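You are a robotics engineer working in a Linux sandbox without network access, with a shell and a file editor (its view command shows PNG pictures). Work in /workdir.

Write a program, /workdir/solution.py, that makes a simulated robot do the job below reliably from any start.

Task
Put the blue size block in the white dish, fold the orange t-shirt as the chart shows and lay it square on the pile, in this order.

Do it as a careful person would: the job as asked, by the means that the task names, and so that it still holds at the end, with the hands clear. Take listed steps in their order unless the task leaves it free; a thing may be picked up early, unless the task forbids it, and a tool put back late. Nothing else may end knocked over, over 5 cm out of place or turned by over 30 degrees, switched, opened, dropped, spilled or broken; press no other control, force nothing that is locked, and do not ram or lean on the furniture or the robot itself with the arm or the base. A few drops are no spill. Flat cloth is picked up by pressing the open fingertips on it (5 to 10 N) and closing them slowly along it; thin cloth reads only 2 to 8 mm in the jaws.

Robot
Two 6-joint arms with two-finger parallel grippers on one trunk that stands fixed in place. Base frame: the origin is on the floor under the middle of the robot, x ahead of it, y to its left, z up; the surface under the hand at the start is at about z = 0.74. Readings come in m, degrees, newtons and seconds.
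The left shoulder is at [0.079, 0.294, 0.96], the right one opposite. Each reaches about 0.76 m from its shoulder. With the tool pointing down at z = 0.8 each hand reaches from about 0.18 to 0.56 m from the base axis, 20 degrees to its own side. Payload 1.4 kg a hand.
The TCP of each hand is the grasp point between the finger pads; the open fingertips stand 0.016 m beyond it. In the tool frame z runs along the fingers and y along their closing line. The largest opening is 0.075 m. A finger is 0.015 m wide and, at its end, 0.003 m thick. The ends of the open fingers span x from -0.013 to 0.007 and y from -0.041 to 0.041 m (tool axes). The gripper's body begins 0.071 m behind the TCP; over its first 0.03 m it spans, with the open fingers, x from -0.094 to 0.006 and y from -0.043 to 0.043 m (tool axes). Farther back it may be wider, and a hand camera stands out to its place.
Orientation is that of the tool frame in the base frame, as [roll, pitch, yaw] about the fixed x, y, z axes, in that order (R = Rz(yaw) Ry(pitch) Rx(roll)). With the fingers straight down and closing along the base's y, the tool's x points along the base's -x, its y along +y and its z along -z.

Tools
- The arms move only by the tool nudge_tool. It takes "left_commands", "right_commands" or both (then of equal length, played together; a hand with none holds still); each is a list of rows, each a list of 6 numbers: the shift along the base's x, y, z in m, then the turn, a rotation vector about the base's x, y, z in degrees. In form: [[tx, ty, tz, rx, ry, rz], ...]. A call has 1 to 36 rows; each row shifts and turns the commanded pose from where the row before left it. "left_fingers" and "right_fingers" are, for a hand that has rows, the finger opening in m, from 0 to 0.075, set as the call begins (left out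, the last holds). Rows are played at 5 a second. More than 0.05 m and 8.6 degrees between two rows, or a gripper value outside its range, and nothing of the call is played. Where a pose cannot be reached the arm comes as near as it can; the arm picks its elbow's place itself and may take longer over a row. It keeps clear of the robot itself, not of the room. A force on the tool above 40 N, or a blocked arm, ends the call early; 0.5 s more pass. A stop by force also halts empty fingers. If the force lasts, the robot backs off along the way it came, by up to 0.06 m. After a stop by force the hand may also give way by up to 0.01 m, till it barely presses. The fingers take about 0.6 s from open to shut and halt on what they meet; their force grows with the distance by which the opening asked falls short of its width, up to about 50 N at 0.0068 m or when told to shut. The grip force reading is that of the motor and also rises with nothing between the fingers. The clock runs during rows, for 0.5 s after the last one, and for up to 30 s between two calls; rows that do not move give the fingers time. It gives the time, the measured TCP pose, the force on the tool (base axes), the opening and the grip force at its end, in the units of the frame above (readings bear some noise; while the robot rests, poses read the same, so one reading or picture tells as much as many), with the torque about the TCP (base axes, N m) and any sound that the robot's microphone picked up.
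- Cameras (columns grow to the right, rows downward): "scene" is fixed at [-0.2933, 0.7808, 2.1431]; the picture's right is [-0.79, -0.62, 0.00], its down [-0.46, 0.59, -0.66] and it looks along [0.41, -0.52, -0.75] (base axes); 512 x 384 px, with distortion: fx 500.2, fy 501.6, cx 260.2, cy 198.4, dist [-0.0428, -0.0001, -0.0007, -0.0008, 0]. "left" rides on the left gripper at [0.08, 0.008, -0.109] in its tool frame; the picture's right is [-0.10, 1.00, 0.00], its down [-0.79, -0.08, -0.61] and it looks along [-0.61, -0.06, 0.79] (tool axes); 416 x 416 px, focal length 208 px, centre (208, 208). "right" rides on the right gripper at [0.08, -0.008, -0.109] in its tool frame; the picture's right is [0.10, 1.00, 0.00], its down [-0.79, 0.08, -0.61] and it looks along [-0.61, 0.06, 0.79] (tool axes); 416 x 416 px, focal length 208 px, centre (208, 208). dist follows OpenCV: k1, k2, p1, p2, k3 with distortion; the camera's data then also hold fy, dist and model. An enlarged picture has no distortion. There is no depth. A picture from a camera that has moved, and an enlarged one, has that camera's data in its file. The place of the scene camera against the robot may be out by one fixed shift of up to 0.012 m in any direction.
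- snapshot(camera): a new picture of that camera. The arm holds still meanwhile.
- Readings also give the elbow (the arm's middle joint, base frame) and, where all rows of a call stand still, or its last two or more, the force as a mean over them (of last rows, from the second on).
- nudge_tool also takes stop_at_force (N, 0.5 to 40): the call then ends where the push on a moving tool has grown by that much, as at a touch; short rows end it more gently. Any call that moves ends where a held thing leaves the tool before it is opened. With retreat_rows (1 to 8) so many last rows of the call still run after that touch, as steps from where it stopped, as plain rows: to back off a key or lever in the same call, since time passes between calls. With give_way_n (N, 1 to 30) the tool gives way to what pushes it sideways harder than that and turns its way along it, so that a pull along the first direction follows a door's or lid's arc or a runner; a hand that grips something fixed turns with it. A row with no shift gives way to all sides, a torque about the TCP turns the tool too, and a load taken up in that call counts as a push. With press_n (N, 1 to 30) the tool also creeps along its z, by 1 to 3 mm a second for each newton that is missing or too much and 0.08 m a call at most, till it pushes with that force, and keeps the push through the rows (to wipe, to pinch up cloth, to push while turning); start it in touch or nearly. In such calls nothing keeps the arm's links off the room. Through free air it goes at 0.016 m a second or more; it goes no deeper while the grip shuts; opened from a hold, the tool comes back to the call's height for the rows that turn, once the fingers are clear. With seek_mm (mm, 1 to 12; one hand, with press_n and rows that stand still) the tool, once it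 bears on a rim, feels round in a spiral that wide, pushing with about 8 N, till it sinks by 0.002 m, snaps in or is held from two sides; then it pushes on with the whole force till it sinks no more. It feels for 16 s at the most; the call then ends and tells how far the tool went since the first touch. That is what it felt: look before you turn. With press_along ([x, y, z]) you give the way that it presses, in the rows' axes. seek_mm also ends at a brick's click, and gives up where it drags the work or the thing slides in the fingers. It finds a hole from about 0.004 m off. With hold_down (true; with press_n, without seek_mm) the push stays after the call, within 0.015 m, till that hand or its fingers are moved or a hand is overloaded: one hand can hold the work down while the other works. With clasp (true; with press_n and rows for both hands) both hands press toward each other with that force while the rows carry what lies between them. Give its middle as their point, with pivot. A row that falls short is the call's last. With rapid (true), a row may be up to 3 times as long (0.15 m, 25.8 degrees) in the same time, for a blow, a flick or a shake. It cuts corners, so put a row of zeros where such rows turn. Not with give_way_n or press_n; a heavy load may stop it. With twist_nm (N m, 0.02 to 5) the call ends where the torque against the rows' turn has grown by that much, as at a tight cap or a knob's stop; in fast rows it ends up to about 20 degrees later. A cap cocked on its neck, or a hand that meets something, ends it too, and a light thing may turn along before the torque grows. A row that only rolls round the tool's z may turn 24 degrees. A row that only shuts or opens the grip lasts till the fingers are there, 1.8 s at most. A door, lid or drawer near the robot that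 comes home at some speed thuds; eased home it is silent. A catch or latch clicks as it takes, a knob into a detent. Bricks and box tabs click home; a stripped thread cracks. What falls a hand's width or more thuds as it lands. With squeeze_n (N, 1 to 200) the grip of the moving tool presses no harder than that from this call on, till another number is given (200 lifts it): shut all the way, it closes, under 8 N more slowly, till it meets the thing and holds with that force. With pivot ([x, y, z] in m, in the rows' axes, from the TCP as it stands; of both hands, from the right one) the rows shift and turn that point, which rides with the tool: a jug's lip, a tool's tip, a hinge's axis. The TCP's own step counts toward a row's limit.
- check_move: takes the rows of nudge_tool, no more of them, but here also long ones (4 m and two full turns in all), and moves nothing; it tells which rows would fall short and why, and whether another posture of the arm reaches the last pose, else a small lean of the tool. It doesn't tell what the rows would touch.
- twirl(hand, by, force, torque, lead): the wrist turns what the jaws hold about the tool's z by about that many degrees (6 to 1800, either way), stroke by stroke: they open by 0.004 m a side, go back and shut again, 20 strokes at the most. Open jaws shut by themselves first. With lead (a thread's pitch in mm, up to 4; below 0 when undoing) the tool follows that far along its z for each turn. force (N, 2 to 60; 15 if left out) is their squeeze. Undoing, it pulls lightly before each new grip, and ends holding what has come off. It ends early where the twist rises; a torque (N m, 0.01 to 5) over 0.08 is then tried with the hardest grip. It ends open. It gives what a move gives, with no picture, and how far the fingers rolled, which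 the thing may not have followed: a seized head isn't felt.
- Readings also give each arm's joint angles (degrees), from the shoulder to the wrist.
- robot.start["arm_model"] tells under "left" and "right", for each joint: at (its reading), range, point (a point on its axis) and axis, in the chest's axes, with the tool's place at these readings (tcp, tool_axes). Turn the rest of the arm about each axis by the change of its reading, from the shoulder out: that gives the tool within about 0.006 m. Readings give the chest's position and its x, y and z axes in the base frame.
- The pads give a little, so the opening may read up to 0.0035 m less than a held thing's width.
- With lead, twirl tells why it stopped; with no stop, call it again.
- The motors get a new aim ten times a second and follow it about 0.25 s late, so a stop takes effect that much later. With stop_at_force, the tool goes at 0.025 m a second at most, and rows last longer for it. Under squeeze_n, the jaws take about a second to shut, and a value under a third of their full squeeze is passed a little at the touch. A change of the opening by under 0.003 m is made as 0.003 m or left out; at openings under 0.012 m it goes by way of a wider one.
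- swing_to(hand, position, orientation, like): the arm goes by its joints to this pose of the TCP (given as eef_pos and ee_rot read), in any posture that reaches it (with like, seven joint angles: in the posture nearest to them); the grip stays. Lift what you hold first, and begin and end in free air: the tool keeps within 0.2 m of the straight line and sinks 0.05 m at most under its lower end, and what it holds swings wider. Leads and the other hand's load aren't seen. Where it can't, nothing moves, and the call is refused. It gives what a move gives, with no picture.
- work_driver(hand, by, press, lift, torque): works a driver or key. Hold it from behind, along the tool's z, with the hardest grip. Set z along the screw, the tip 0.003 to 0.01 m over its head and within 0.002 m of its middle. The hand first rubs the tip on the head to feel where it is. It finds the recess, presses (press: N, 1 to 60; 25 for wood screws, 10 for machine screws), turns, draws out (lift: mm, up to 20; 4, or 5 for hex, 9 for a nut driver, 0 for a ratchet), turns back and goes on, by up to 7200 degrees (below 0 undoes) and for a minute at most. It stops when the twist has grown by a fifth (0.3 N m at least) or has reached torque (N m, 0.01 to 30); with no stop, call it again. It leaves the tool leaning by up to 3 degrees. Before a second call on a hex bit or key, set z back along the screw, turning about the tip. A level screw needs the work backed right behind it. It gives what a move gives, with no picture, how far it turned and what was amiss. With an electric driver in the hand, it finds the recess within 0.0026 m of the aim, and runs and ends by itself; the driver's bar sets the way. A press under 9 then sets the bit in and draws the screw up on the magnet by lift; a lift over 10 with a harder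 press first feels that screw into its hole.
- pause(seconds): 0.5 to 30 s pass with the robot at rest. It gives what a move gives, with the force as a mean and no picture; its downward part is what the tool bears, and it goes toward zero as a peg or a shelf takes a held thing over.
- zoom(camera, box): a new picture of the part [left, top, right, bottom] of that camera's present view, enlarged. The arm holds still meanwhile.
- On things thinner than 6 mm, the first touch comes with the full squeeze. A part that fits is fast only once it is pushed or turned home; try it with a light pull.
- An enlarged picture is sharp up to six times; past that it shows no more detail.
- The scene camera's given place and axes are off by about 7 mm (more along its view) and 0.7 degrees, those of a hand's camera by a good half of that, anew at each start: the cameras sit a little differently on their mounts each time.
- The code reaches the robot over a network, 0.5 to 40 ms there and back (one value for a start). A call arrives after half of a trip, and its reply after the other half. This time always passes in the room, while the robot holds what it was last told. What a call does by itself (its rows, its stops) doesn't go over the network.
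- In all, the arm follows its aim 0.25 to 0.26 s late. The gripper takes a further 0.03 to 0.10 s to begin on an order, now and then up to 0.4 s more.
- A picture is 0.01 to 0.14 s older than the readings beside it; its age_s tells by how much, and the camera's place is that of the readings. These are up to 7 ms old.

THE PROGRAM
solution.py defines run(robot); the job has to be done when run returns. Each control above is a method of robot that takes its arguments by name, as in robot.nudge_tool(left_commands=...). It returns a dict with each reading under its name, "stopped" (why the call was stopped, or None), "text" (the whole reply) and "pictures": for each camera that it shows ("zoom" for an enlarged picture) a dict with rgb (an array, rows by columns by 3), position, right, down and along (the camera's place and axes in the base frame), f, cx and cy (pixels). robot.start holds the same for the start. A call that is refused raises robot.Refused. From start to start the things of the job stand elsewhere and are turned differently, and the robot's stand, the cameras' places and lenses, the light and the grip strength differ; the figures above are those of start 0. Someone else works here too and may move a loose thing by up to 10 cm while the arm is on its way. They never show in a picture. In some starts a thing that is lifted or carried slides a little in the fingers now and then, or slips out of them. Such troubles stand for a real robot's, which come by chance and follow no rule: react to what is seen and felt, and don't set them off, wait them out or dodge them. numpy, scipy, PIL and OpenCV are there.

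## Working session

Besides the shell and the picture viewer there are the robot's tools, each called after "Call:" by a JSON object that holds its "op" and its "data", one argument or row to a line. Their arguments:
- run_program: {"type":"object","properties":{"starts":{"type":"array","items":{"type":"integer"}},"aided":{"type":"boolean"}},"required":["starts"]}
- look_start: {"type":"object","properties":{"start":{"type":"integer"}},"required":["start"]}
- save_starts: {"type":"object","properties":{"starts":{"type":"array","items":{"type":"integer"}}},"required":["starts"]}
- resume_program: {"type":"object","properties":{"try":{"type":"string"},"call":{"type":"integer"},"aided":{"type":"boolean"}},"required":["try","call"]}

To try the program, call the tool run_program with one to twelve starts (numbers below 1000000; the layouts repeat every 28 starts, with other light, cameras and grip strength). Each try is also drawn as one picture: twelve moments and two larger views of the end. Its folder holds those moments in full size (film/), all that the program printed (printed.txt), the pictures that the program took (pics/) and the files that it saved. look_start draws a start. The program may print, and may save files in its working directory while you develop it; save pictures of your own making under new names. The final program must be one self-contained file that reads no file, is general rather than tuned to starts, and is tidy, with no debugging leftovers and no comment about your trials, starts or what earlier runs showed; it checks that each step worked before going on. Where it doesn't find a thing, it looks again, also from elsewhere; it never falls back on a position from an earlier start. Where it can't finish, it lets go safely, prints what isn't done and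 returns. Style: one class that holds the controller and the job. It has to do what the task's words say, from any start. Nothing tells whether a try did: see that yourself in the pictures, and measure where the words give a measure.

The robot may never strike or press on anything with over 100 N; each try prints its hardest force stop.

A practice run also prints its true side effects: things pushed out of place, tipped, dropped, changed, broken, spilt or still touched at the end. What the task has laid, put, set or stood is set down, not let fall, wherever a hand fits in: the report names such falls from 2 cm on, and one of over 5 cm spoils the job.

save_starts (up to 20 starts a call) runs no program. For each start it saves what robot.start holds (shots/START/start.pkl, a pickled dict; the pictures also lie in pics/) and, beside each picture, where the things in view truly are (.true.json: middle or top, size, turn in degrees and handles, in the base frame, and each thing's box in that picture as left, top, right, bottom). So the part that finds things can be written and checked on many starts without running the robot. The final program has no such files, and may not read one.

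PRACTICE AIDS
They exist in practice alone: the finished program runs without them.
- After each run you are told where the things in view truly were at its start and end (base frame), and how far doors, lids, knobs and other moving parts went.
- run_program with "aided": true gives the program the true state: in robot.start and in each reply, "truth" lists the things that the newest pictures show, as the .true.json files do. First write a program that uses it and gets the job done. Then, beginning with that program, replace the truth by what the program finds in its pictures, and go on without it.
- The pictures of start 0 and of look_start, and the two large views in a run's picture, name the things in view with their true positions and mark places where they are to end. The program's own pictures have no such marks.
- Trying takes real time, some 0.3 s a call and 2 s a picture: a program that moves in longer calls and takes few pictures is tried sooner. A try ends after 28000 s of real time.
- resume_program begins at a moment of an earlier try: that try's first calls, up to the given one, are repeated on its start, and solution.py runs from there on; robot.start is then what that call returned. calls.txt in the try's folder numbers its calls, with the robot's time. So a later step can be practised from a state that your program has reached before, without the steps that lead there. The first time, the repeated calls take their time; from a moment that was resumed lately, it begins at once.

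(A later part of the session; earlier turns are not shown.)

```bash
cd /workdir && cat src/d_job.py
```

```text
    def overview(self, x, y):
        """The cells that the shirt covers, seen from three places around (x, y)."""
        self.pictures = []
        for dx, dy in ((-0.19, -0.05), (0.0, 0.0), (-0.1, 0.14)):
            self.move(({"left": (at((x + dx, y + dy), 0.29), pointing(0)), "right": PARKED["right"]}, 0.25),
                      fingers={hand: WIDE for hand in HANDS if self.opening[hand] != WIDE}, rest=1)
            self.pictures.append(self.snap("left"))
        return find_cloth(self.pictures, self.pile)

    def search(self, name, finder, pictures):
        """What a finder finds in these pictures or, failing that, in new ones from all around."""
        found = finder(pictures)
        for shift in (0.0, 0.03):
            if found is None:
                found = finder(self.survey(shift))
        if found is None:
            raise Trouble(f"the {name} was not found")
        return found

    def note_pile(self, pile):
        self.pile = pile
        self.obstacles["pile"] = (at(pile.origin, 0), pile.yaw, PILE * [0.5, 0.5, 1] + [0.005, 0.007, 0])
        self.hem_y = max(rectangle(pile.origin, pile.yaw, *PILE[:2])[:, 1].max() + 0.07, 0.0)

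    def take_stock(self):
        """Learn the arms' errors, and find the table's edge and the pile. Returns the pictures."""
        pictures = self.survey()
        if not self.calibrate(pictures):
            pictures += self.survey(0.03)
            if not self.calibrate(pictures):
                raise Trouble("the cameras could not be calibrated")
        pictures = [self.corrected(picture) for picture in pictures]
        self.edge = self.search("table's edge", find_table_edge, pictures)
        self.note_pile(self.search("pile", find_pile, pictures))
        return pictures

    # ------------------------------------------------------------ the block

    def lift_off(self, hands, opening, sweep=None, height=0.09):
        """Open the fingers, brush them out of the cloth by a sweep for each hand, and rise."""
        sweep = {hand: np.r_[(sweep or {}).get(hand, (0, 0)), 0] for hand in hands}
        legs = [({hand: (self.aim[hand][0] + sweep[hand] + rise * UP, self.aim[hand][1]) for hand in hands}, speed)
                for rise, speed in ((0, 0.1), (height, 0.25))]
        self.move(*legs, fingers={hand: opening for hand in hands}, wait=1)

    def block_in(self, pictures):
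        return find_block(pictures, (PILE[2], 0.002))

    def pick_block(self, block, support, lean):
        """Take the block by its ends. Returns the tool's axes in the block's own frame, or None."""
        for _ in range(4):
            axes = pointing(block.yaw, lean)
            pictures = self.look(right=(at(block.origin, support + 0.1), axes), left=PARKED["left"])[:1]
            seen = find_block(pictures, [support])
            if seen and np.linalg.norm(seen[0].origin - block.origin) < 0.015:
                block = seen[0]
                break
            block, support = self.search("block", self.block_in, self.survey())
        axes = pointing(block.yaw, lean)
        self.move(({"right": (at(block.origin, support + 0.04), axes)}, 0.12),
                  ({"right": (at(block.origin, support + 0.007), axes)}, 0.05), rest=1)
        self.move(fingers={"right": 0.0})
        if abs(self.gap("right") - BLOCK[1]) > 0.008:
            self.lift_off(["right"], WIDE)
            return None
        held = turn(np.radians(-block.yaw) * UP) @ self.true_pose("right")[1]
        self.move(({"right": (at(block.origin, support + 0.08), axes)}, 0.15))
        return held

    def put_block(self, dish, held):
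        """Set the held block down in the dish, after a last look at where the dish is."""
        for _ in range(4):
            axes = turn(np.radians(dish.yaw) * UP) @ held
            self.move(({"right": (at(dish.place([0, -0.02]), 0.12), axes)}, 0.2), rest=1)
            if self.gap("right") < BLOCK[0] / 2:
                return dish
            seen = find_dish([self.snap("right")], around(dish.origin, 0.2))
            seen = seen or self.search("dish", find_dish, self.look(left=(at((0.42, 0.15), 0.25), pointing(-50))))
            dish, moved = seen, np.linalg.norm(seen.origin - dish.origin)
            if moved < 0.02:
                break
        axes, spot = turn(np.radians(dish.yaw) * UP) @ held, dish.place([0, -0.003])
        self.move(({"right": (at(spot, 0.045), axes)}, 0.15), ({"right": (at(spot, 0.008), axes)}, 0.03), rest=1)
        self.move(({"right": (at(spot, 0.11), axes)}, 0.15), fingers={"right": WIDE}, wait=3)
        return dish

    def move_block(self, pictures):
        dish = self.search("dish", find_dish, pictures)
        for _ in range(4):
            block, support = self.search("block", self.block_in, pictures)
            if support < PILE[2] and (np.abs(dish.uv(block.origin)) < (DISH - BLOCK)[1::-1] / 2).all():
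                return
            there = self.level_tools(right=(at(dish.origin, 0.01), pointing(dish.yaw)))["right"]
            held = self.pick_block(block, support, min(np.degrees(np.arccos(-there[2, 2])), 35))
            if held is not None:
                dish = self.put_block(dish, held)
            pictures = [self.look(right=(at(dish.origin + shift, 0.22), pointing(0)))[0]
                        for shift in ((-0.12, 0.04), (-0.2, -0.04))]
            dish = self.search("dish", lambda pictures: find_dish(pictures, around(dish.origin, 0.2)), pictures)
        raise Trouble("the block is not in the dish")

    # ------------------------------------------------------------ handling cloth

    def pinch(self, spots, opening, depth=0.007, support=0.0):
        """Press the open fingertips on the cloth at {hand: (place, axes)} and close them. Returns the tools' axes."""
        tools = self.level_tools(**{hand: (at(xy, support), axes) for hand, (xy, axes) in spots.items()})

        def over(height):
            return {hand: (at(spots[hand][0], support + height), tools[hand]) for hand in spots}

        self.move((over(0.07), 0.25), (over(0.022), 0.15), (over(-0.007), 0.03), fingers=dict.fromkeys(spots, opening))
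        touch = {hand: self.true_pose(hand)[0][2] for hand in spots}
        pressed = {hand: (np.r_[spots[hand][0], touch[hand] - depth], tools[hand]) for hand in spots}
        if depth < 0.005:
            self.move((over(0.015), 0.1), (pressed, 0.03))
        self.move((pressed, 0.05), fingers=dict.fromkeys(spots, 0.0), rest=2)
        return tools

    def holds(self, *hands):
        return all(self.gap(hand) > 0.0012 for hand in hands)

    def carry(self, *legs, **options):
        """A move of hands that hold cloth, and must still hold it afterwards."""
        stopped = self.move(*legs, **options)
        if not self.holds(*[hand for hand in HANDS if self.opening[hand] == 0]):
            raise Trouble("the shirt slipped out of the fingers")
        if stopped:
            raise Trouble(f"a move with the shirt was stopped: {stopped}")

    def take(self, find_spots, opening, **options):
        """Pinch the cloth at the spots that a look finds, till each hand holds it. Returns the spots and the tools."""
        for attempt in range(3):
            spots = find_spots()
            tools = self.pinch(spots, opening + 0.005 * attempt, **options)
            if self.holds(*spots):
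                return {hand: spots[hand][0] for hand in spots}, tools
            self.lift_off(spots, opening)
        raise Trouble("the shirt could not be pinched")

    # ------------------------------------------------------------ spreading

    def sleeve_spot(self):
        def cuff_in(pictures):
            return find_cuff(find_cloth(pictures, self.pile))

        for _ in range(3):
            pictures = self.look(left=(at(self.cuff.origin + [0, -0.02], 0.16), pointing(self.cuff.yaw)), right=PARKED["right"])
            last, self.cuff = self.cuff, self.search("sleeve", cuff_in, pictures[:1])
            if np.linalg.norm(self.cuff.origin - last.origin) < 0.03:
                break
        return {"left": (self.cuff.place([-0.026, 0.03]), pointing(self.cuff.yaw))}

    def hem_spot(self):
        """The end of the shirt that trails farthest from the left hand."""
        x = self.aim["left"][0][0]
        for y in (0.01, -0.04):
            cloth = find_cloth(self.look(right=(at((x - 0.02, self.hem_y + y), 0.205), pointing(60, 30))), self.pile)
            if cloth.any():
                outline = WORK_PLACE.outline(cloth)
                far = np.linalg.norm(outline - self.aim["left"][0][:2], axis=1)
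                tip = outline[far > far.max() - 0.005].mean(0)
                near = WORK_PLACE.places[cloth & (np.linalg.norm(WORK_PLACE.places - tip, axis=-1) < 0.06)]
                return {"right": (tip + 0.022 * unit(near.mean(0) - tip), pointing(outward("right", tip)))}
        raise Trouble("the shirt's hem was not found")

    def shake_out(self):
        """Hang the shirt from a sleeve, draw it out, and lay it down stretched from that sleeve to the far hem corner."""
        self.take(self.sleeve_spot, 0.035)
        x, y = max(0.38, self.edge + 0.14), self.hem_y - 0.1

        def left(dy, height):
            return {"left": (at((x, y + dy), height), pointing(0))}, 0.25

        self.carry(({"left": (at(self.aim["left"][0], 0.135), pointing(0))}, 0.25), left(0.1, 0.535), left(0, 0.595), rest=2)
        self.carry(left(0.1, 0.515), left(0.22, 0.465), left(0.36, 0.365), left(0.56, 0.185))
        self.take(self.hem_spot, 0.035)

        def both(place, yaw, span, height):
            return {"right": (at(place, height), pointing(50)),
                    "left": (at(place + span * heading(yaw), height), pointing(yaw - 70))}

        end = np.array([max(self.edge + 0.095, 0.3), self.hem_y - 0.01])
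        start = np.array([max(end[0] - 0.13, 0.2), end[1] + 0.15])
        self.carry((both(np.array([0.33, end[1] + 0.06]), 88, 0.42, 0.265), 0.25),
                   (both(np.array([0.28, end[1] + 0.08]), 88, 0.53, 0.365), 0.2))
        span = np.linalg.norm(self.true_pose("left")[0] - self.true_pose("right")[0]) - 0.005
        self.carry((both(start, 88, span, 0.335), 0.2), rest=1)
        self.carry(*[(both(start + share * (end - start), 88 - 40 * share, span, height), 0.25)
                     for share, height in ((0.2, 0.285), (0.5, 0.205), (0.8, 0.095), (1, 0.025))])
        self.move((both(end, 48, span, 0.145), 0.25), fingers=dict.fromkeys(HANDS, WIDE), wait=2)
        self.shirt = Frame(end + [0.14, 0.0], 88)

    def look_at_shirt(self):
        cloth = self.overview(*self.shirt.place([-0.01, 0.24]))
        self.shirt = fit_pattern(WORK_PLACE.outline(cloth)[::2], self.shirt)
        return self.shirt, cloth

    def open_flap(self):
        """Turn the far half of the hem, which lies folded over the diagonal, back onto the table."""
        shirt, cloth = self.look_at_shirt()
        depth = 0.003
        for _ in range(5):
            corner, crease = self.flap_corner(shirt, cloth)
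            spot = corner.place([0.014, 0.016])
            tool = self.pinch({"left": (spot, pointing(crease.yaw))}, 0.03, depth)["left"]
            if self.holds("left") and self.gap("left") < 0.0035:
                break
            depth += -0.0015 if self.holds("left") else 0.0012
            self.lift_off(["left"], 0.035)
        else:
            raise Trouble("the folded-over hem could not be pinched")
        goal = shirt.place([HALF_PATTERN[0, 0] - 0.01, 0.012])
        half = np.linalg.norm(goal - spot) / 2
        self.carry(*[({"left": (at(spot + share * (goal - spot), height), tool)}, 0.2)
                     for share, height in ((0.08, 0.075), (0.5, 0.8 * half - 0.015), (0.85, 0.45 * half - 0.015), (1, 0.018))])
        self.lift_off(["left"], WIDE, height=0.12)

    # ------------------------------------------------------------ folding

    def side_spots(self, shirt, cloth, side):
        """Where to take one side of the shirt, near hem corner and sleeve tip, as (u, v) with u counted outward."""
        uv = shirt.uv(WORK_PLACE.places[cloth & (WORK_PLACE.places[..., 0] > max(self.edge, 0.175))]) * [side, 1]
        hem, sleeve = uv[uv[:, 1] < 0.1], uv[uv[:, 1] > 0.2]
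        if min(len(hem), len(sleeve)) == 0:
            raise Trouble("the shirt does not lie spread")
        return {"right": hem[(hem @ [1, -0.7]).argmax()] + [-0.012, 0.018],
                "left": sleeve[(sleeve @ [1, 0.2]).argmax()] + [-0.022, 0]}

    def fold_side(self, shirt, side, goal):
        """Fold in the near (-1) or far (1) side, having drawn the shirt to the goal frame."""
        grips = {}

        def find_spots():
            nonlocal shirt
            cloth = self.cloth if not grips else self.overview(*shirt.place([0, 0.24]))
            grips.update(self.side_spots(shirt, cloth, side))
            places = {hand: shirt.place(grips[hand] * [side, 1]) for hand in HANDS}
            return {hand: (places[hand], pointing(outward(hand, places[hand]), 25) if side > 0
                           else pointing(shirt.yaw - 90 - 90 * SIDE[hand])) for hand in HANDS}

        places, tools = self.take(find_spots, 0.035)
        if goal is not shirt:
            self.carry(({hand: (at(places[hand], 0.014), tools[hand]) for hand in HANDS}, 0.1),
                       ({hand: (at(goal.place(grips[hand] * [side, 1]), 0.014), tools[hand]) for hand in HANDS}, 0.15))
        (hem_u, hem_v), (sleeve_u, sleeve_v) = grips["right"], grips["left"]
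        lands = {"right": np.array([2 * 0.089 - hem_u, hem_v]),
                 "left": np.array([2 * 0.098 - sleeve_u - 0.45 * (sleeve_v - 0.34), 0.335])}

        def swung(hand, share):
            uv = grips[hand] + (lands[hand] - grips[hand]) * (1 - np.cos(np.pi * share)) / 2
            height = 0.002 + 0.012 * share + 0.35 * (grips[hand] - lands[hand])[0] * np.sin(np.pi * share)
            return at(goal.place(uv * [side, 1]), height), tools[hand]

        self.carry(*[({hand: swung(hand, share) for hand in HANDS}, 0.2) for share in np.arange(1, 7) / 6])
        self.lift_off(HANDS, 0.03, {"right": -side * 0.03 * goal.axes[0]})

    def smooth_corner(self, shirt):
        """Stroke a turned-over far hem corner flat."""
        start, end = shirt.place([0.035, 0.045]), shirt.place([0.19, 0.045])
        axes = self.level_tools(right=(at(end, 0.005), pointing(shirt.yaw - 90, 25)))["right"]
        self.move(*[({"right": (at(place, height), axes), "left": PARKED["left"]}, speed) for place, height, speed in
                    ((start, 0.085, 0.25), (start, 0.025, 0.15), (start, 0.006, 0.04), (end, 0.006, 0.08), (end, 0.085, 0.25))],
                  fingers={"right": 0.045})

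    def fold_near_side(self):
        shirt, self.cloth = self.look_at_shirt()
        self.shirt = Frame((0.405, self.hem_y - 0.015), 88)
        self.fold_side(shirt, -1, self.shirt)

    def fold_far_side(self):
        goal = self.shirt
        self.cloth = self.overview(*goal.place([0.03, 0.24]))
        if self.cloth[WORK_PLACE.fill(goal.place([(0.12, 0.02), (0.16, 0.02), (0.16, 0.12), (0.12, 0.12)]))].mean() < 0.85:
            self.smooth_corner(goal)
            self.cloth = self.overview(*goal.place([0.03, 0.24]))
        self.fold_side(goal, 1, goal)

    def take_end(self, guess, half_span, opening, left_yaw):
        """Take the lower end of the folded shirt with both hands. Returns its frame, its length and the tools' axes."""
        seen = {}

        def find_spots():
            cloth = self.overview(*guess.place([0.01, 0.22]))
            frame, seen["width"], seen["length"] = fit_band(WORK_PLACE.places[cloth], guess.yaw)
            seen["frame"], across = frame, frame.yaw - 90
            tools = {"right": leaning(frame.yaw, 12) @ pointing(across + 10, 20),
                     "left": leaning(frame.yaw, 8) @ pointing(across + left_yaw)}
            return {hand: (frame.place([half_span * SIDE[hand], 0.017]), tools[hand]) for hand in HANDS}

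        tools = self.take(find_spots, opening, depth=0.01)[1]
        return seen["frame"], seen["length"], tools

    def fold_in_half(self):
        strip, length, tools = self.take_end(self.shirt, 0.066, 0.052, -10)

        def both(v, height):
            return {hand: (at(strip.place([0.069 * SIDE[hand], v]), height), tools[hand]) for hand in HANDS}, 0.15

        crease_y = np.clip(self.hem_y - 0.025, 0.0, 0.065)
        self.carry(both(-0.02, 0.075), both(crease_y - 0.14 - strip.origin[1], 0.175), rest=1)
        collar = self.collar_of(strip)
        crease = collar - 0.246
        way = length - 0.291
        self.carry(both(crease - 0.02, 0.175), both(crease + 0.45 * way, 0.145), both(crease + 0.8 * way, 0.075),
                   both(crease + way, 0.028))
        self.lift_off(HANDS, 0.02, dict.fromkeys(HANDS, 0.055 * strip.axes[1]))
        self.shirt = Frame(strip.place([0, crease]), strip.yaw)

    def collar_of(self, strip):
        uv = strip.uv(WORK_PLACE.places[find_cloth([self.snap("right")], self.pile, 0.008)])
        return uv[np.abs(uv[:, 0]) < 0.08, 1].max()

    def look_at_pile(self):
        return [self.look(right=(at(self.pile.origin + shift, 0.29), pointing(yaw)), left=PARKED["left"])[0]
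                for shift, yaw in (((0.0, 0.0), 0), ((-0.1, 0.08), 0), ((-0.06, -0.08), 15))]

    def stack(self):
        """Lift the folded shirt by its crease, turn it, and lay it face up on the pile, collar first."""
        self.note_pile(self.search("pile", find_pile, self.look_at_pile()))
        half_span = 0.075
        packet, length, tools = self.take_end(self.shirt, half_span, 0.048, -40)
        goal = Frame(self.pile.place([0, -PILE[0] / 2]), self.pile.yaw)
        last = {"left": pointing(goal.yaw + 35), "right": pointing(goal.yaw + 60)}

        def both(v, height):
            return {hand: (at(packet.place([half_span * SIDE[hand], v]), height), tools[hand]) for hand in HANDS}, 0.15

        def turned(share):
            middle = packet.place([0, 0.06]) * (1 - share) + goal.place([0, 0.265]) * share
            across = half_span * heading((packet.yaw - 90) * (1 - share) + (goal.yaw + 90) * share)
            return {hand: (at(middle + SIDE[hand] * across, 0.3), self.between((middle, tools[hand]), (middle, last[hand]), share)[1])
                    for hand in HANDS}, 0.15

        def over_pile(v, height):
            return {hand: (at(goal.place([-half_span * SIDE[hand], v]), height), last[hand]) for hand in HANDS}, 0.12

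        self.carry(both(0.02, 0.085), both(0.04, 0.185), both(0.06, 0.3))
        self.carry(*[turned(share) for share in (0.25, 0.5, 0.75, 1)], rest=3)
        self.carry(over_pile(0.255, 0.265), over_pile(0.2, 0.23), over_pile(0.135, 0.175), over_pile(0.085, 0.105),
                   over_pile(0.065, 0.06))
        self.lift_off(HANDS, 0.03, dict.fromkeys(HANDS, -0.01 * goal.axes[1]))

    def work(self):
        pictures = self.take_stock()
        self.move_block(pictures)
        self.cuff = self.search("sleeve", lambda pictures: find_cuff(find_cloth(pictures, self.pile)), pictures)
        for step in (self.shake_out, self.open_flap, self.fold_near_side, self.fold_far_side, self.fold_in_half, self.stack):
            step()
        self.look_at_pile()
```

```bash
cd /workdir && cat src/b_see.py src/b_things.py
```

```text
# ---------------------------------------------------------------- what the pictures show

def colours(picture):
    """The red, green and blue of a picture, without its camera's colour cast."""
    rgb = cv2.GaussianBlur(picture["rgb"].astype(np.float32), (0, 0), 0.6) + 4
    grey = (free_view(picture) > 0) & (rgb.min(2) > 0.6 * rgb.max(2)) & (rgb.max(2) > 70)
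    if grey.sum() > 2000:
        rgb = rgb / np.median(rgb[grey] / rgb[grey].mean(1, keepdims=True), axis=0)
    return np.moveaxis(rgb, 2, 0)


def excess(first, second, full):
    return np.clip((first - second) / (first + second) / full, 0, 1).astype(np.float32)


def orangeness(picture):
    red, green, blue = colours(picture)
    return excess(red, np.maximum(green, blue), 0.24)


def blueness(picture):
    red, green, blue = colours(picture)
    return excess(blue, np.maximum(red, green) + 8, 0.24)


def brightness(picture):
    return np.log(cv2.GaussianBlur(picture["rgb"].astype(np.float32).mean(2), (0, 0), 0.7) + 12)


def layers(pictures, grid, height, measure):
    """A measure of each picture, laid out on the grid at this height over the table; masked where it is hidden."""
    free = [255 * cv2.erode(free_view(picture), np.ones((7, 7), np.uint8), borderValue=0) for picture in pictures]
    return np.ma.array([grid.warp(picture, measure(picture), height) for picture in pictures],
                       mask=[grid.warp(picture, view, height) < 250 for picture, view in zip(pictures, free)])


def plan_view(pictures, grid, height, measure=orangeness):
    """A measure laid out on the grid, each cell from the pictures that see it best; 0 where none does."""
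    cameras = np.array([picture["position"] for picture in pictures])[:, None, None]
    above = cameras[..., 2] - TABLE - height
    distance = np.hypot(np.linalg.norm(grid.places - cameras[..., :2], axis=-1), above)
    return np.ma.average(layers(pictures, grid, height, measure), 0, (above / distance ** 3) ** 4).filled(0)


def rectangle(centre, yaw, length, width):
    along, across = heading(yaw) * length / 2, heading(yaw + 90) * width / 2
    return np.asarray(centre)[:2] + np.array([along + across, along - across, -along - across, -along + across])


def largest_patch(mask):
    labels, count = ndimage.label(mask)
    return labels == np.bincount(labels.ravel())[1:].argmax() + 1 if count else mask


class Frame:
    """Places on a garment: u across it, v from its lower end toward the collar, which lies at the bearing yaw."""

    def __init__(self, origin, yaw):
        self.origin, self.yaw = np.array(origin, float), float(yaw)
        self.axes = np.array([heading(yaw - 90), heading(yaw)])

    def place(self, uv):
        return self.origin + np.asarray(uv, float) @ self.axes

    def uv(self, places):
        return (np.asarray(places, float)[..., :2] - self.origin) @ self.axes.T


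# Half of the spread shirt: hem, armpit, cuff, shoulder, neck and collar.
HALF_PATTERN = np.array([(0.168, 0.0), (0.171, 0.28), (0.2, 0.257), (0.255, 0.34), (0.152, 0.437),
                         (0.066, 0.471), (0.056, 0.484), (0.03, 0.475)])
PATTERN = np.r_[HALF_PATTERN, HALF_PATTERN[::-1] * [-1, 1]]
LENGTH = HALF_PATTERN[:, 1].max()


def signed_distance(grid, mask):
    """For each cell, how far it lies outside the mask."""
    return grid.step * (ndimage.distance_transform_edt(~mask) - ndimage.distance_transform_edt(mask))


def fit_pattern(outline, guess):
    """The frame of the spread shirt that has this outline; turned-over edges count little."""
    grid = Grid((-0.4, 0.4), (-0.15, 0.65), 0.002)
    outside = signed_distance(grid, grid.fill(PATTERN))

    def cost(x):
        miss = grid.read(outside, Frame(x[:2] / 100, x[2]).uv(outline)) / 0.005
        return np.where(miss > 0, np.hypot(miss, 1) - 1, 0.4 * np.log1p(miss ** 2)).mean()

    start = np.r_[guess.origin * 100, guess.yaw]
    x = minimize(cost, start, method="Nelder-Mead", options={"initial_simplex": start + 3 * np.eye(4, 3)}).x
    return Frame(x[:2] / 100, x[2])


def fit_band(places, yaw):
    """The frame, width and length of a folded garment that covers these places, its collar near the bearing yaw."""
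    frame = Frame(places.mean(0), yaw)
    for _ in range(3):
        u, v = frame.uv(places).T
        levels = np.linspace(v.min() + 0.03, v.max() - 0.05, 16)
        sides = np.array([(u[near].min(), u[near].max()) for near in np.abs(v - levels[:, None]) < 0.003])
        slope, middle = np.polyfit(levels, sides.mean(1), 1)
        frame = Frame(frame.place([middle, 0]), frame.yaw - np.degrees(np.arctan(slope)))
    u, v = frame.uv(places).T
    end = np.median([v[np.abs(u - across) < 0.003].min() for across in np.linspace(-0.06, 0.06, 9)])
    return Frame(frame.place([0, end]), frame.yaw), np.median(np.diff(sides)), v.max() - end


def mean_over(image, grid, outline):
    """For each cell, the image's mean over an outline that is given from that cell."""
    reach = grid.step * np.ceil(np.abs(outline).max() / grid.step + 1)
    kernel = Grid((-reach - grid.step, reach), (-reach - grid.step, reach), grid.step).fill(outline).astype(np.float32)
    return cv2.filter2D(image.astype(np.float32), -1, kernel / kernel.sum(), borderType=cv2.BORDER_CONSTANT)


def best_frame(grid, score, yaws):
    """The frame in which a score, given for all cells at each yaw, is highest; and that score."""
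    for _ in range(2):
        scores = np.array([score(yaw) for yaw in yaws])
        k, row, column = np.unravel_index(scores.argmax(), scores.shape)
        frame = Frame(grid.places[row, column], yaws[k])
        yaws = frame.yaw + np.arange(-4, 4.1)
    return frame, scores.max()


def around(place, reach, step=0.002):
    return Grid((place[0] - reach, place[0] + reach), (place[1] - reach, place[1] + reach), step)


WORK_PLACE = Grid((0.12, 0.85), (-0.5, 0.7), 0.002)
BLOCK = np.array([0.034, 0.06, 0.02])           # the size of each thing: ahead, across and up
DISH = np.array([0.082, 0.117, 0.022])
PILE = np.array([0.232, 0.196, 0.041])
CUFF = 0.095


def find_table_edge(pictures):
    """The x from which on the table is free, or None."""
    grid = Grid((0.05, 0.4), (-0.25, 0.4), 0.002)
    shades = layers(pictures, grid, 0, brightness)
    steps = np.ma.median(np.ma.median(np.abs(shades[:, 2:] - shades[:, :-2]), 0), 1).filled(0)
    return grid.places[1 + np.argmax(steps > 0.5 * steps.max()), 0, 0] if steps.max() > 0.06 else None


def find_pile(pictures, grid=WORK_PLACE):
    """The middle of the pile and the bearing of its collars, or None."""
    coloured = layers(pictures, grid, 0.032, lambda picture: cv2.morphologyEx(
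        orangeness(picture) + blueness(picture), cv2.MORPH_CLOSE, np.ones((5, 5))))
    solid = ndimage.binary_fill_holes(ndimage.binary_closing(coloured.min(0).filled(0) > 0.5, iterations=3))

    def score(yaw):
        inner, outer = (mean_over(solid, grid, rectangle((0, 0), yaw, *PILE[:2] + more)) for more in (-0.02, 0.02))
        return inner - 0.35 * outer

    pile, _ = best_frame(grid, score, np.arange(-48, 49, 6))
    if solid[grid.fill(rectangle(pile.origin, pile.yaw, *PILE[:2]))].mean() < 0.8:
        return None
    solid &= grid.fill(rectangle(pile.origin, pile.yaw, *PILE[:2] + 0.024))
    frame, _, length = fit_band(grid.places[solid], pile.yaw)
    return Frame(frame.place([0, PILE[0] / 2]), frame.yaw)


def find_dish(pictures, grid=WORK_PLACE):
    """The frame of the dish, or None. Its rim shows as a bright line on all four sides."""
    shades = layers(pictures, grid, DISH[2] - 0.002, brightness).filled(np.nan)
    ridges = ndimage.gaussian_filter(shades, (0, 0.8, 0.8)) - ndimage.gaussian_filter(shades, (0, 2, 2), truncate=2.5)
    ridge = np.tanh(np.ma.median(np.ma.masked_invalid(ridges), 0).filled(0) / 0.03)

    def score(yaw):
        sides = [mean_over(ridge, grid, rectangle(heading(yaw + 90 * k) * DISH[k % 2] / 2, yaw + 90 * k,
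                                                  0.002, DISH[1 - k % 2] - 0.015)) for k in range(4)]
        floor = mean_over(np.abs(ridge), grid, rectangle((0, 0), yaw, *DISH[:2] - 0.03))
        return (np.min(sides, 0) + np.mean(sides, 0) - floor) / 2

    dish, sureness = best_frame(grid, score, np.arange(-90, 90, 6))
    find_dish.s=sureness
    return dish if sureness > 0.15 else None


def blue_patch(picture):
    """The pixels of the block's outline in a picture, or None where it isn't seen whole."""
    free = cv2.erode(free_view(picture), np.ones((5, 5), np.uint8), borderValue=0)
    patch = largest_patch(cv2.morphologyEx((blueness(picture) > 0.5) * free, cv2.MORPH_CLOSE, np.ones((3, 3))) > 0)
    if patch.sum() < 60 or (ndimage.binary_dilation(patch, iterations=2) > free).any():
        return None
    return cv2.convexHull(np.argwhere(patch)[:, ::-1].astype(np.int32))[:, 0]


def find_block(pictures, supports):
    """The frame of the block and which of these heights it stands on, or None."""
    sights = [(picture, patch) for picture in pictures for patch in [blue_patch(picture)] if patch is not None]
    if not sights:
        return None
    ways = heading(np.arange(0, 360, 22.5))

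    def misses(x, support):
        corners = [at(xy, support + up) for xy in rectangle(x, x[2], *BLOCK[:2]) for up in (0, BLOCK[2])]
        return np.concatenate([(project(picture, corners) @ ways).max(0) - (patch @ ways).max(0) - 0.5
                               for picture, patch in sights])

    fits = []
    for support in supports:
        middle = np.median([unproject(picture, patch.mean(0), support + 0.01) for picture, patch in sights], axis=0)
        fits += [(least_squares(misses, [*middle, yaw], args=[support], loss="cauchy", f_scale=2, x_scale=[1, 1, 2000]),
                  support) for yaw in (-60, 0, 60)]
    fit, support = min(fits, key=lambda pair: pair[0].cost)
    find_block.s=np.median(np.abs(fit.fun)),len(sights)
    return (Frame(fit.x[:2], wrap(fit.x[2], 180)), support) if np.median(np.abs(fit.fun)) < 4 else None


def find_cloth(pictures, pile, height=0.004):
    """The cells of the work place that the shirt covers."""
    box = np.array([at(xy, up) for xy in rectangle(pile.origin, pile.yaw, *PILE[:2] + 0.03) for up in (0, PILE[2])])

    def beside_pile(picture):
        orange = orangeness(picture)
        if ((box - picture["position"]) @ picture["along"]).min() > 0.02:
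            cv2.fillConvexPoly(orange, cv2.convexHull(project(picture, box).astype(np.int32)), 0)
        return orange

    cloth = (plan_view(pictures, WORK_PLACE, height, beside_pile) > 0.5) & ~WORK_PLACE.fill(box[::2])
    cloth[:, WORK_PLACE.places[0, :, 1] < pile.origin[1] - 0.1] = False
    return ndimage.binary_fill_holes(largest_patch(ndimage.binary_opening(cloth, np.ones((7, 7)))))


def find_cuff(cloth):
    """The frame of a sleeve that sticks out of the heap, from the middle of its cuff inward, or None."""
    if not cloth.any():
        return None
    grid = around(WORK_PLACE.places[cloth].mean(0), 0.25)
    cloth = WORK_PLACE.read(cloth.astype(np.float32), grid.places)

    def score(yaw):
        def share(u, v, width, length):
            return mean_over(cloth, grid, rectangle(Frame((0, 0), yaw).place([u, v]), yaw, length, width))

        beside = share(-CUFF / 2 - 0.012, 0.02, 0.016, 0.04) + share(CUFF / 2 + 0.012, 0.02, 0.016, 0.04)
        return share(0, 0.02, CUFF - 0.006, 0.04) - share(0, -0.008, CUFF, 0.016) - beside / 2

    cuff, sureness = best_frame(grid, score, np.arange(-180, 180, 8))
    find_cuff.s=sureness
    return cuff if sureness > 0.75 else None
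```

```bash
cd /workdir && cat dev/dev.py dev/common.py dev/e16.py; cat lib.py t3.py emb.py; ls runs runs/026_start0 | head -60
```

```text
# ======================================================== development only
import pickle, time, base64
STATES=b''
np.set_printoptions(precision=3,suppress=True,linewidth=220)
class Spy:
    def __init__(s,robot): s.r=robot; s.start=robot.start; s.Refused=robot.Refused; s.n=0; s.truth={}; s.take(robot.start)
    def take(s,r):
        for t in r.get('truth') or []:
            if t['name']=='folded orange t-shirt':
                s.truth['pile' if t['centre'][2]>0.76 else 'pile0']=t
            else: s.truth[t['name']+('_top' if 'top' in t else '')]=t
    def __getattr__(s,k):
        f=getattr(s.r,k)
        def g(**kw):
            s.n+=1; r=f(**kw); s.take(r); return r
        return g
class Dev(ShirtFolder):
    def __init__(s,robot):
        s.lines=[]; s.pics=[]; s.t0=time.time(); s.tag=''
        s.states={}
        super().__init__(Spy(robot))
        s.resumed=False
        for st in (pickle.loads(base64.b64decode(STATES)) if STATES else []):
            if robot.start['time']>0 and np.linalg.norm(st['pos']-np.r_[robot.start['left_eef_pos'],robot.start['right_eef_pos']])<0.006 and abs(st['time']-robot.start['time'])<3:
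                s.__dict__.update({k:Frame(*v[1:]) if isinstance(v,tuple) and isinstance(v[0],str) else v for k,v in st['state'].items()});s.robot.truth={**st['truth'],**s.robot.truth};s.robot.n=st['n'];s.resumed=True
                if 'give' not in st['state']: s.shifts={h:s.home_shift(h,s.errors[h]) for h in HANDS};s.aim={h:s.true_pose(h) for h in HANDS}
        assert s.resumed or robot.start['time']==0
    def mark(s):
        s.states[s.robot.n]=pickle.loads(pickle.dumps(dict(state=s.state(),truth=s.robot.truth,n=s.robot.n,time=s.reading['time'],pos=np.r_[s.reading['left_eef_pos'],s.reading['right_eef_pos']])))
    def say(s,*a):
        s.lines.append(' '.join(map(str,a))); open('log.txt','w').write('\n'.join(s.lines)+'\n')
    def move(s,*legs,**kw):
        r=super().move(*legs,**kw)
        s.say(f"#{s.robot.n} t{s.reading['time']:.1f} rt{time.time()-s.t0:.0f} {s.tag}",*[f"| {h[0]} {s.true_pose(h)[0]} e{((s.read_pose(h)[0]-s.commanded[h][0])*1000).round().astype(int)} gap{s.gap(h)*1000:.1f} {s.angles(h)}" for h in HANDS],r or '',*[l for l in s.reading['text'].split('\n') if not any(k in l for k in ('mean force','_eef','_ee_','_wrist','_finger_','_grip_','_joint','_elbow','chest','time:','joints allow','stops so','truth'))][:3])
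        s.mark()
        return r
    def angles(s,h):
        R=s.true_pose(h)[1];y=R[:,1];yaw=bearing(y)-90
        return f" y{wrap(yaw):.0f} l{np.degrees(np.arctan2(R[:2,2]@heading(yaw),-R[2,2])):.0f} t{np.degrees(np.arcsin(y[2])):.0f}"
    def snap(s,hand):
        p=super().snap(hand); s.keep(p); return p
    def keep(s,p):
        q={k:v for k,v in p.items() if k!='given'}
        if 'given' in p: q['given']={k:v for k,v in p['given'].items() if k!='rgb'}
        q.update(tag=s.tag,call=s.robot.n,truth=dict(s.robot.truth),errors=dict(s.errors)); s.pics.append(q); s.mark()
    def scene(s):
        s.keep(dict(s.robot.snapshot(camera='scene')['pictures']['scene'],hand='scene'))
        if 'orange t-shirt' in s.robot.truth: s.say('   ',s.tag,'truth',s.corners().round(3).tolist(),s.robot.truth['orange t-shirt'].get('lies_open'))
    def corners(s):
        t=s.robot.truth['orange t-shirt']; return np.array(t['own_corners']+[t['neck']])
    def save(s): pickle.dump(s.pics,open('pics.pkl','wb')); pickle.dump(s.states,open('states.pkl','wb'))
    def state(s): return {k:(('Frame',v.origin,v.yaw) if isinstance(v,Frame) else v) for k,v in s.__dict__.items() if k not in("robot","reading","lines","pics","t0","states","resumed","pictures","cloth")}
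def run(robot):
    d=Exp(robot)
    try: d.go()
    except Exception:
        import traceback; d.say(traceback.format_exc()); print(traceback.format_exc().strip().split('\n')[-1][:150])
    finally: d.save()
def tagged(name,tag):
    def f(s,*a,**k):
        old=s.tag;s.tag=tag(s,*a) if callable(tag) else tag
        try: return getattr(super(Com,s),name)(*a,**k)
        finally: s.tag=old;s.mark()
    return f
class Com(Dev):
    take_stock=tagged('take_stock','survey');move_block=tagged('move_block','block');pick_block=tagged('pick_block','pick');put_block=tagged('put_block','put')
    sleeve_spot=tagged('sleeve_spot','S1');hem_spot=tagged('hem_spot','tip');shake_out=tagged('shake_out','shake');open_flap=tagged('open_flap','flap')
    fold_near_side=tagged('fold_near_side','flat');fold_far_side=tagged('fold_far_side','one');fold_side=tagged('fold_side',lambda s,a,side,g:'near' if side<0 else 'far');smooth_corner=tagged('smooth_corner','plough')
    fold_in_half=tagged('fold_in_half','strip');stack=tagged('stack','packet')
    def look_at_shirt(s):
        old=s.tag;s.tag='laid' if old=='flap' else old
        F,c=super().look_at_shirt();s.say('shirt',F.origin,F.yaw,'area',c.sum()*4e-6);s.tag=old;return F,c
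    def look_at_pile(s):
        old=s.tag;s.tag='pile' if old=='packet' else 'done'
        P=super().look_at_pile();s.scene();s.tag=old;return P
    def overview(s,x,y):
        c=super().overview(x,y);s.tell();return c
    def tell(s):
        if 'orange t-shirt' in s.robot.truth: s.say('   ',s.tag,'truth',s.corners().round(3).tolist(),s.robot.truth['orange t-shirt'].get('lies_open'))
    def take_end(s,*a):
        r=super().take_end(*a);s.say('end',r[0].origin,r[0].yaw,r[1]);return r
    def collar_of(s,F):
        old=s.tag;s.tag='collar';v=super().collar_of(F);s.scene();s.tag=old
        s.say('collar',v,'truth',F.uv(s.corners()[4])[1]+0.011 if 'orange t-shirt' in s.robot.truth else None);return v
    def zoom(s,point,size=0.12):
        p=s.robot.snapshot(camera='scene')['pictures']['scene'];c=project(p,point);r=size*p['f']/np.linalg.norm(np.array(p['position'])-point)
        c=np.clip(c,[r*4/3,r],[511-r*4/3,383-r]);box=[int(c[0]-r*4/3),int(c[1]-r),int(c[0]+r*4/3),int(c[1]+r)]
        s.keep(dict(s.robot.zoom(camera='scene',box=box)['pictures']['zoom'],hand='zoom'))
class Exp(Com):
    def flap_corner(s,shirt,cloth):
        C=s.corners();old=s.tag;s.tag='H1'
        s.look(left=(at(C[0,:2]+[0.01,0],0.13),pointing(0)));s.tag=old
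        C=s.corners();a=unit((C[3]-C[1])[:2]);H=C[0,:2];hem=unit(C[1,:2]-H)
        return Frame(H,bearing(hem)+90),Frame(C[1,:2],bearing(a)-90)
    def go(s): s.work()
"""offline helpers: load survey pictures with calibrated poses"""
import sys,pickle,glob,numpy as np,cv2,json,os
for f in sorted(glob.glob('/workdir/src/[a-c]*.py')): exec(open(f).read())
from mont import mont
np.set_printoptions(precision=3,suppress=True,linewidth=200)
def load(d): return pickle.load(open(f'/workdir/runs/{d}/pics.pkl','rb'))
def mosaic(P,grid,h=0.004):
    acc=np.zeros(grid.shape+(3,));best=np.zeros(grid.shape)
    for p in P:
        if p['hand'] in('scene','zoom'): continue
        free=grid.warp(p,cv2.erode(free_view(p),np.ones((5,5),np.uint8),borderValue=0)*255,h)>250
        d=np.linalg.norm(np.concatenate([grid.places,np.full(grid.shape+(1,),TABLE)],-1)-p['position'],axis=-1)
        w=free*(p['position'][2]-TABLE)/d**3
        im=grid.warp(p,p['rgb'],h);m=w>best;acc[m]=im[m];best[m]=w[m]
    return np.ascontiguousarray(acc.astype(np.uint8)[...,::-1])
def survey(d):
    A=load(d);P=[p for p in A if p['tag']=='survey' and p['hand'] in HANDS]
    later=[p for p in A if p['tag']!='survey'];E=later[0]['errors']
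    c=ShirtFolder.__new__(ShirtFolder);c.errors=E
    return [c.corrected(p) for p in P],P[-1]['truth']
def poly(im,g,pts,col=(0,255,0),closed=True): cv2.polylines(im,[np.round(g.pixel(np.array(pts))*16).astype(np.int32)],closed,col,1,cv2.LINE_AA,4)
def dot(im,g,p,col=(255,0,0),name=''):
    u=tuple(g.pixel(np.array(p)).round().astype(int).tolist());cv2.circle(im,u,2,col,-1)
    if name: cv2.putText(im,name,u,0,0.35,col,1)
def label(im,t): cv2.putText(im,t,(3,13),0,0.45,(0,200,0),1)
SURVEYS=sorted(os.path.basename(d) for d in glob.glob('/workdir/runs/024_*')+glob.glob('/workdir/runs/008_*')+glob.glob('/workdir/runs/006_*') if os.path.isdir(d))
"""t3.py out step cols run:tags[:h] ... top views centred on the shirt"""
from lib import *
out,step,cols=sys.argv[1],float(sys.argv[2]),int(sys.argv[3]);ims=[]
for a in sys.argv[4:]:
    r,tags,*h=a.split(':');h=float(h[0]) if h else 0.005
    for d in sorted(glob.glob(f'runs/{r}' if 'start' in r else f'runs/{r}_*')):
      if not os.path.exists(d+'/pics.pkl'): continue
      A=load(d[5:])
      for tag in tags.split(','):
        P=[p for p in A if p['tag']==tag and p['hand'] in HANDS]
        if not P: continue
        P=[p for p in P if p['call']>P[-1]['call']-8]
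        T=P[-1]['truth'];t=T.get('orange t-shirt')
        if h>0.03: c=find_pile(P).origin if 'pile' not in T else T['pile']['centre'];g=Grid((c[0]-.17,c[0]+.17),(c[1]-.16,c[1]+.16),step)
        else:
            m=largest_patch(ndimage.binary_opening((plan_view(P,WORK_PLACE,h)>0.5)&(WORK_PLACE.places[...,1]>-0.02),np.ones((9,9))));c=WORK_PLACE.places[m].mean(0) if m.any() else (0.45,0.2)
            rx,ry={'strip':(.15,.29),'packet':(.15,.18),'one':(.24,.29)}.get(tag,(.3,.3));g=Grid((c[0]-rx,c[0]+rx),(c[1]-ry,c[1]+ry),step)
        im=mosaic(P,g,h)
        if h>0.03 and 'pile' in T: poly(im,g,rectangle(c,T['pile']['yaw'],0.215,0.244))
        if t:
            for n,q in zip(['H1','H2','S2','S1','N'],t['own_corners']+[t['neck']]): dot(im,g,q,name=n)
        label(im,d[5:]+' '+tag);ims.append(im)
mont(ims,cols,out)
"""emb.py run:call ... : embed saved states into solution.py for resume_program"""
import sys,pickle,base64
L=[]
for a in sys.argv[1:]:
    r,c=a.split(':');L.append(pickle.load(open(f'/workdir/runs/{r}/states.pkl','rb'))[int(c)])
s=open('/workdir/solution.py').read().replace("STATES=b''","STATES="+repr(base64.b64encode(pickle.dumps(L))))
open('/workdir/solution.py','w').write(s)
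runs:
002_start0
003_start6
004_start10
004_start15
004_start16
004_start6
005_start10
005_start15
005_start16
005_start3
005_start4
005_start6
005_start8
005_start9
006_start0
006_start10
006_start15
006_start16
006_start2
006_start4
006_start6
006_start9
007_start4
008_start0
008_start16
008_start2
008_start6
009_start2
010_start0
011_start2
012_start0
012_start4
012_start6
013_start2
014_start0
014_start2
014_start4
014_start6
015_start2
016_start2
017_start2
018_start0
018_start4
019_start2
020_start2
021_start2
022_start2
023_start2
024_start1
024_start11
024_start12
024_start13
024_start14
024_start17
024_start18
024_start19
024_start3
024_start5
024_start7
```

```bash
cd /workdir && ls runs | tail -12 && python3 t3.py v/a.png 0.0016 4 026:laid
```

```text
025_start7
025_start9
026_start0
026_start1
026_start18
026_start2
026_start3
026_start4
026_start5
026_start6
026_start7
026_start9
```

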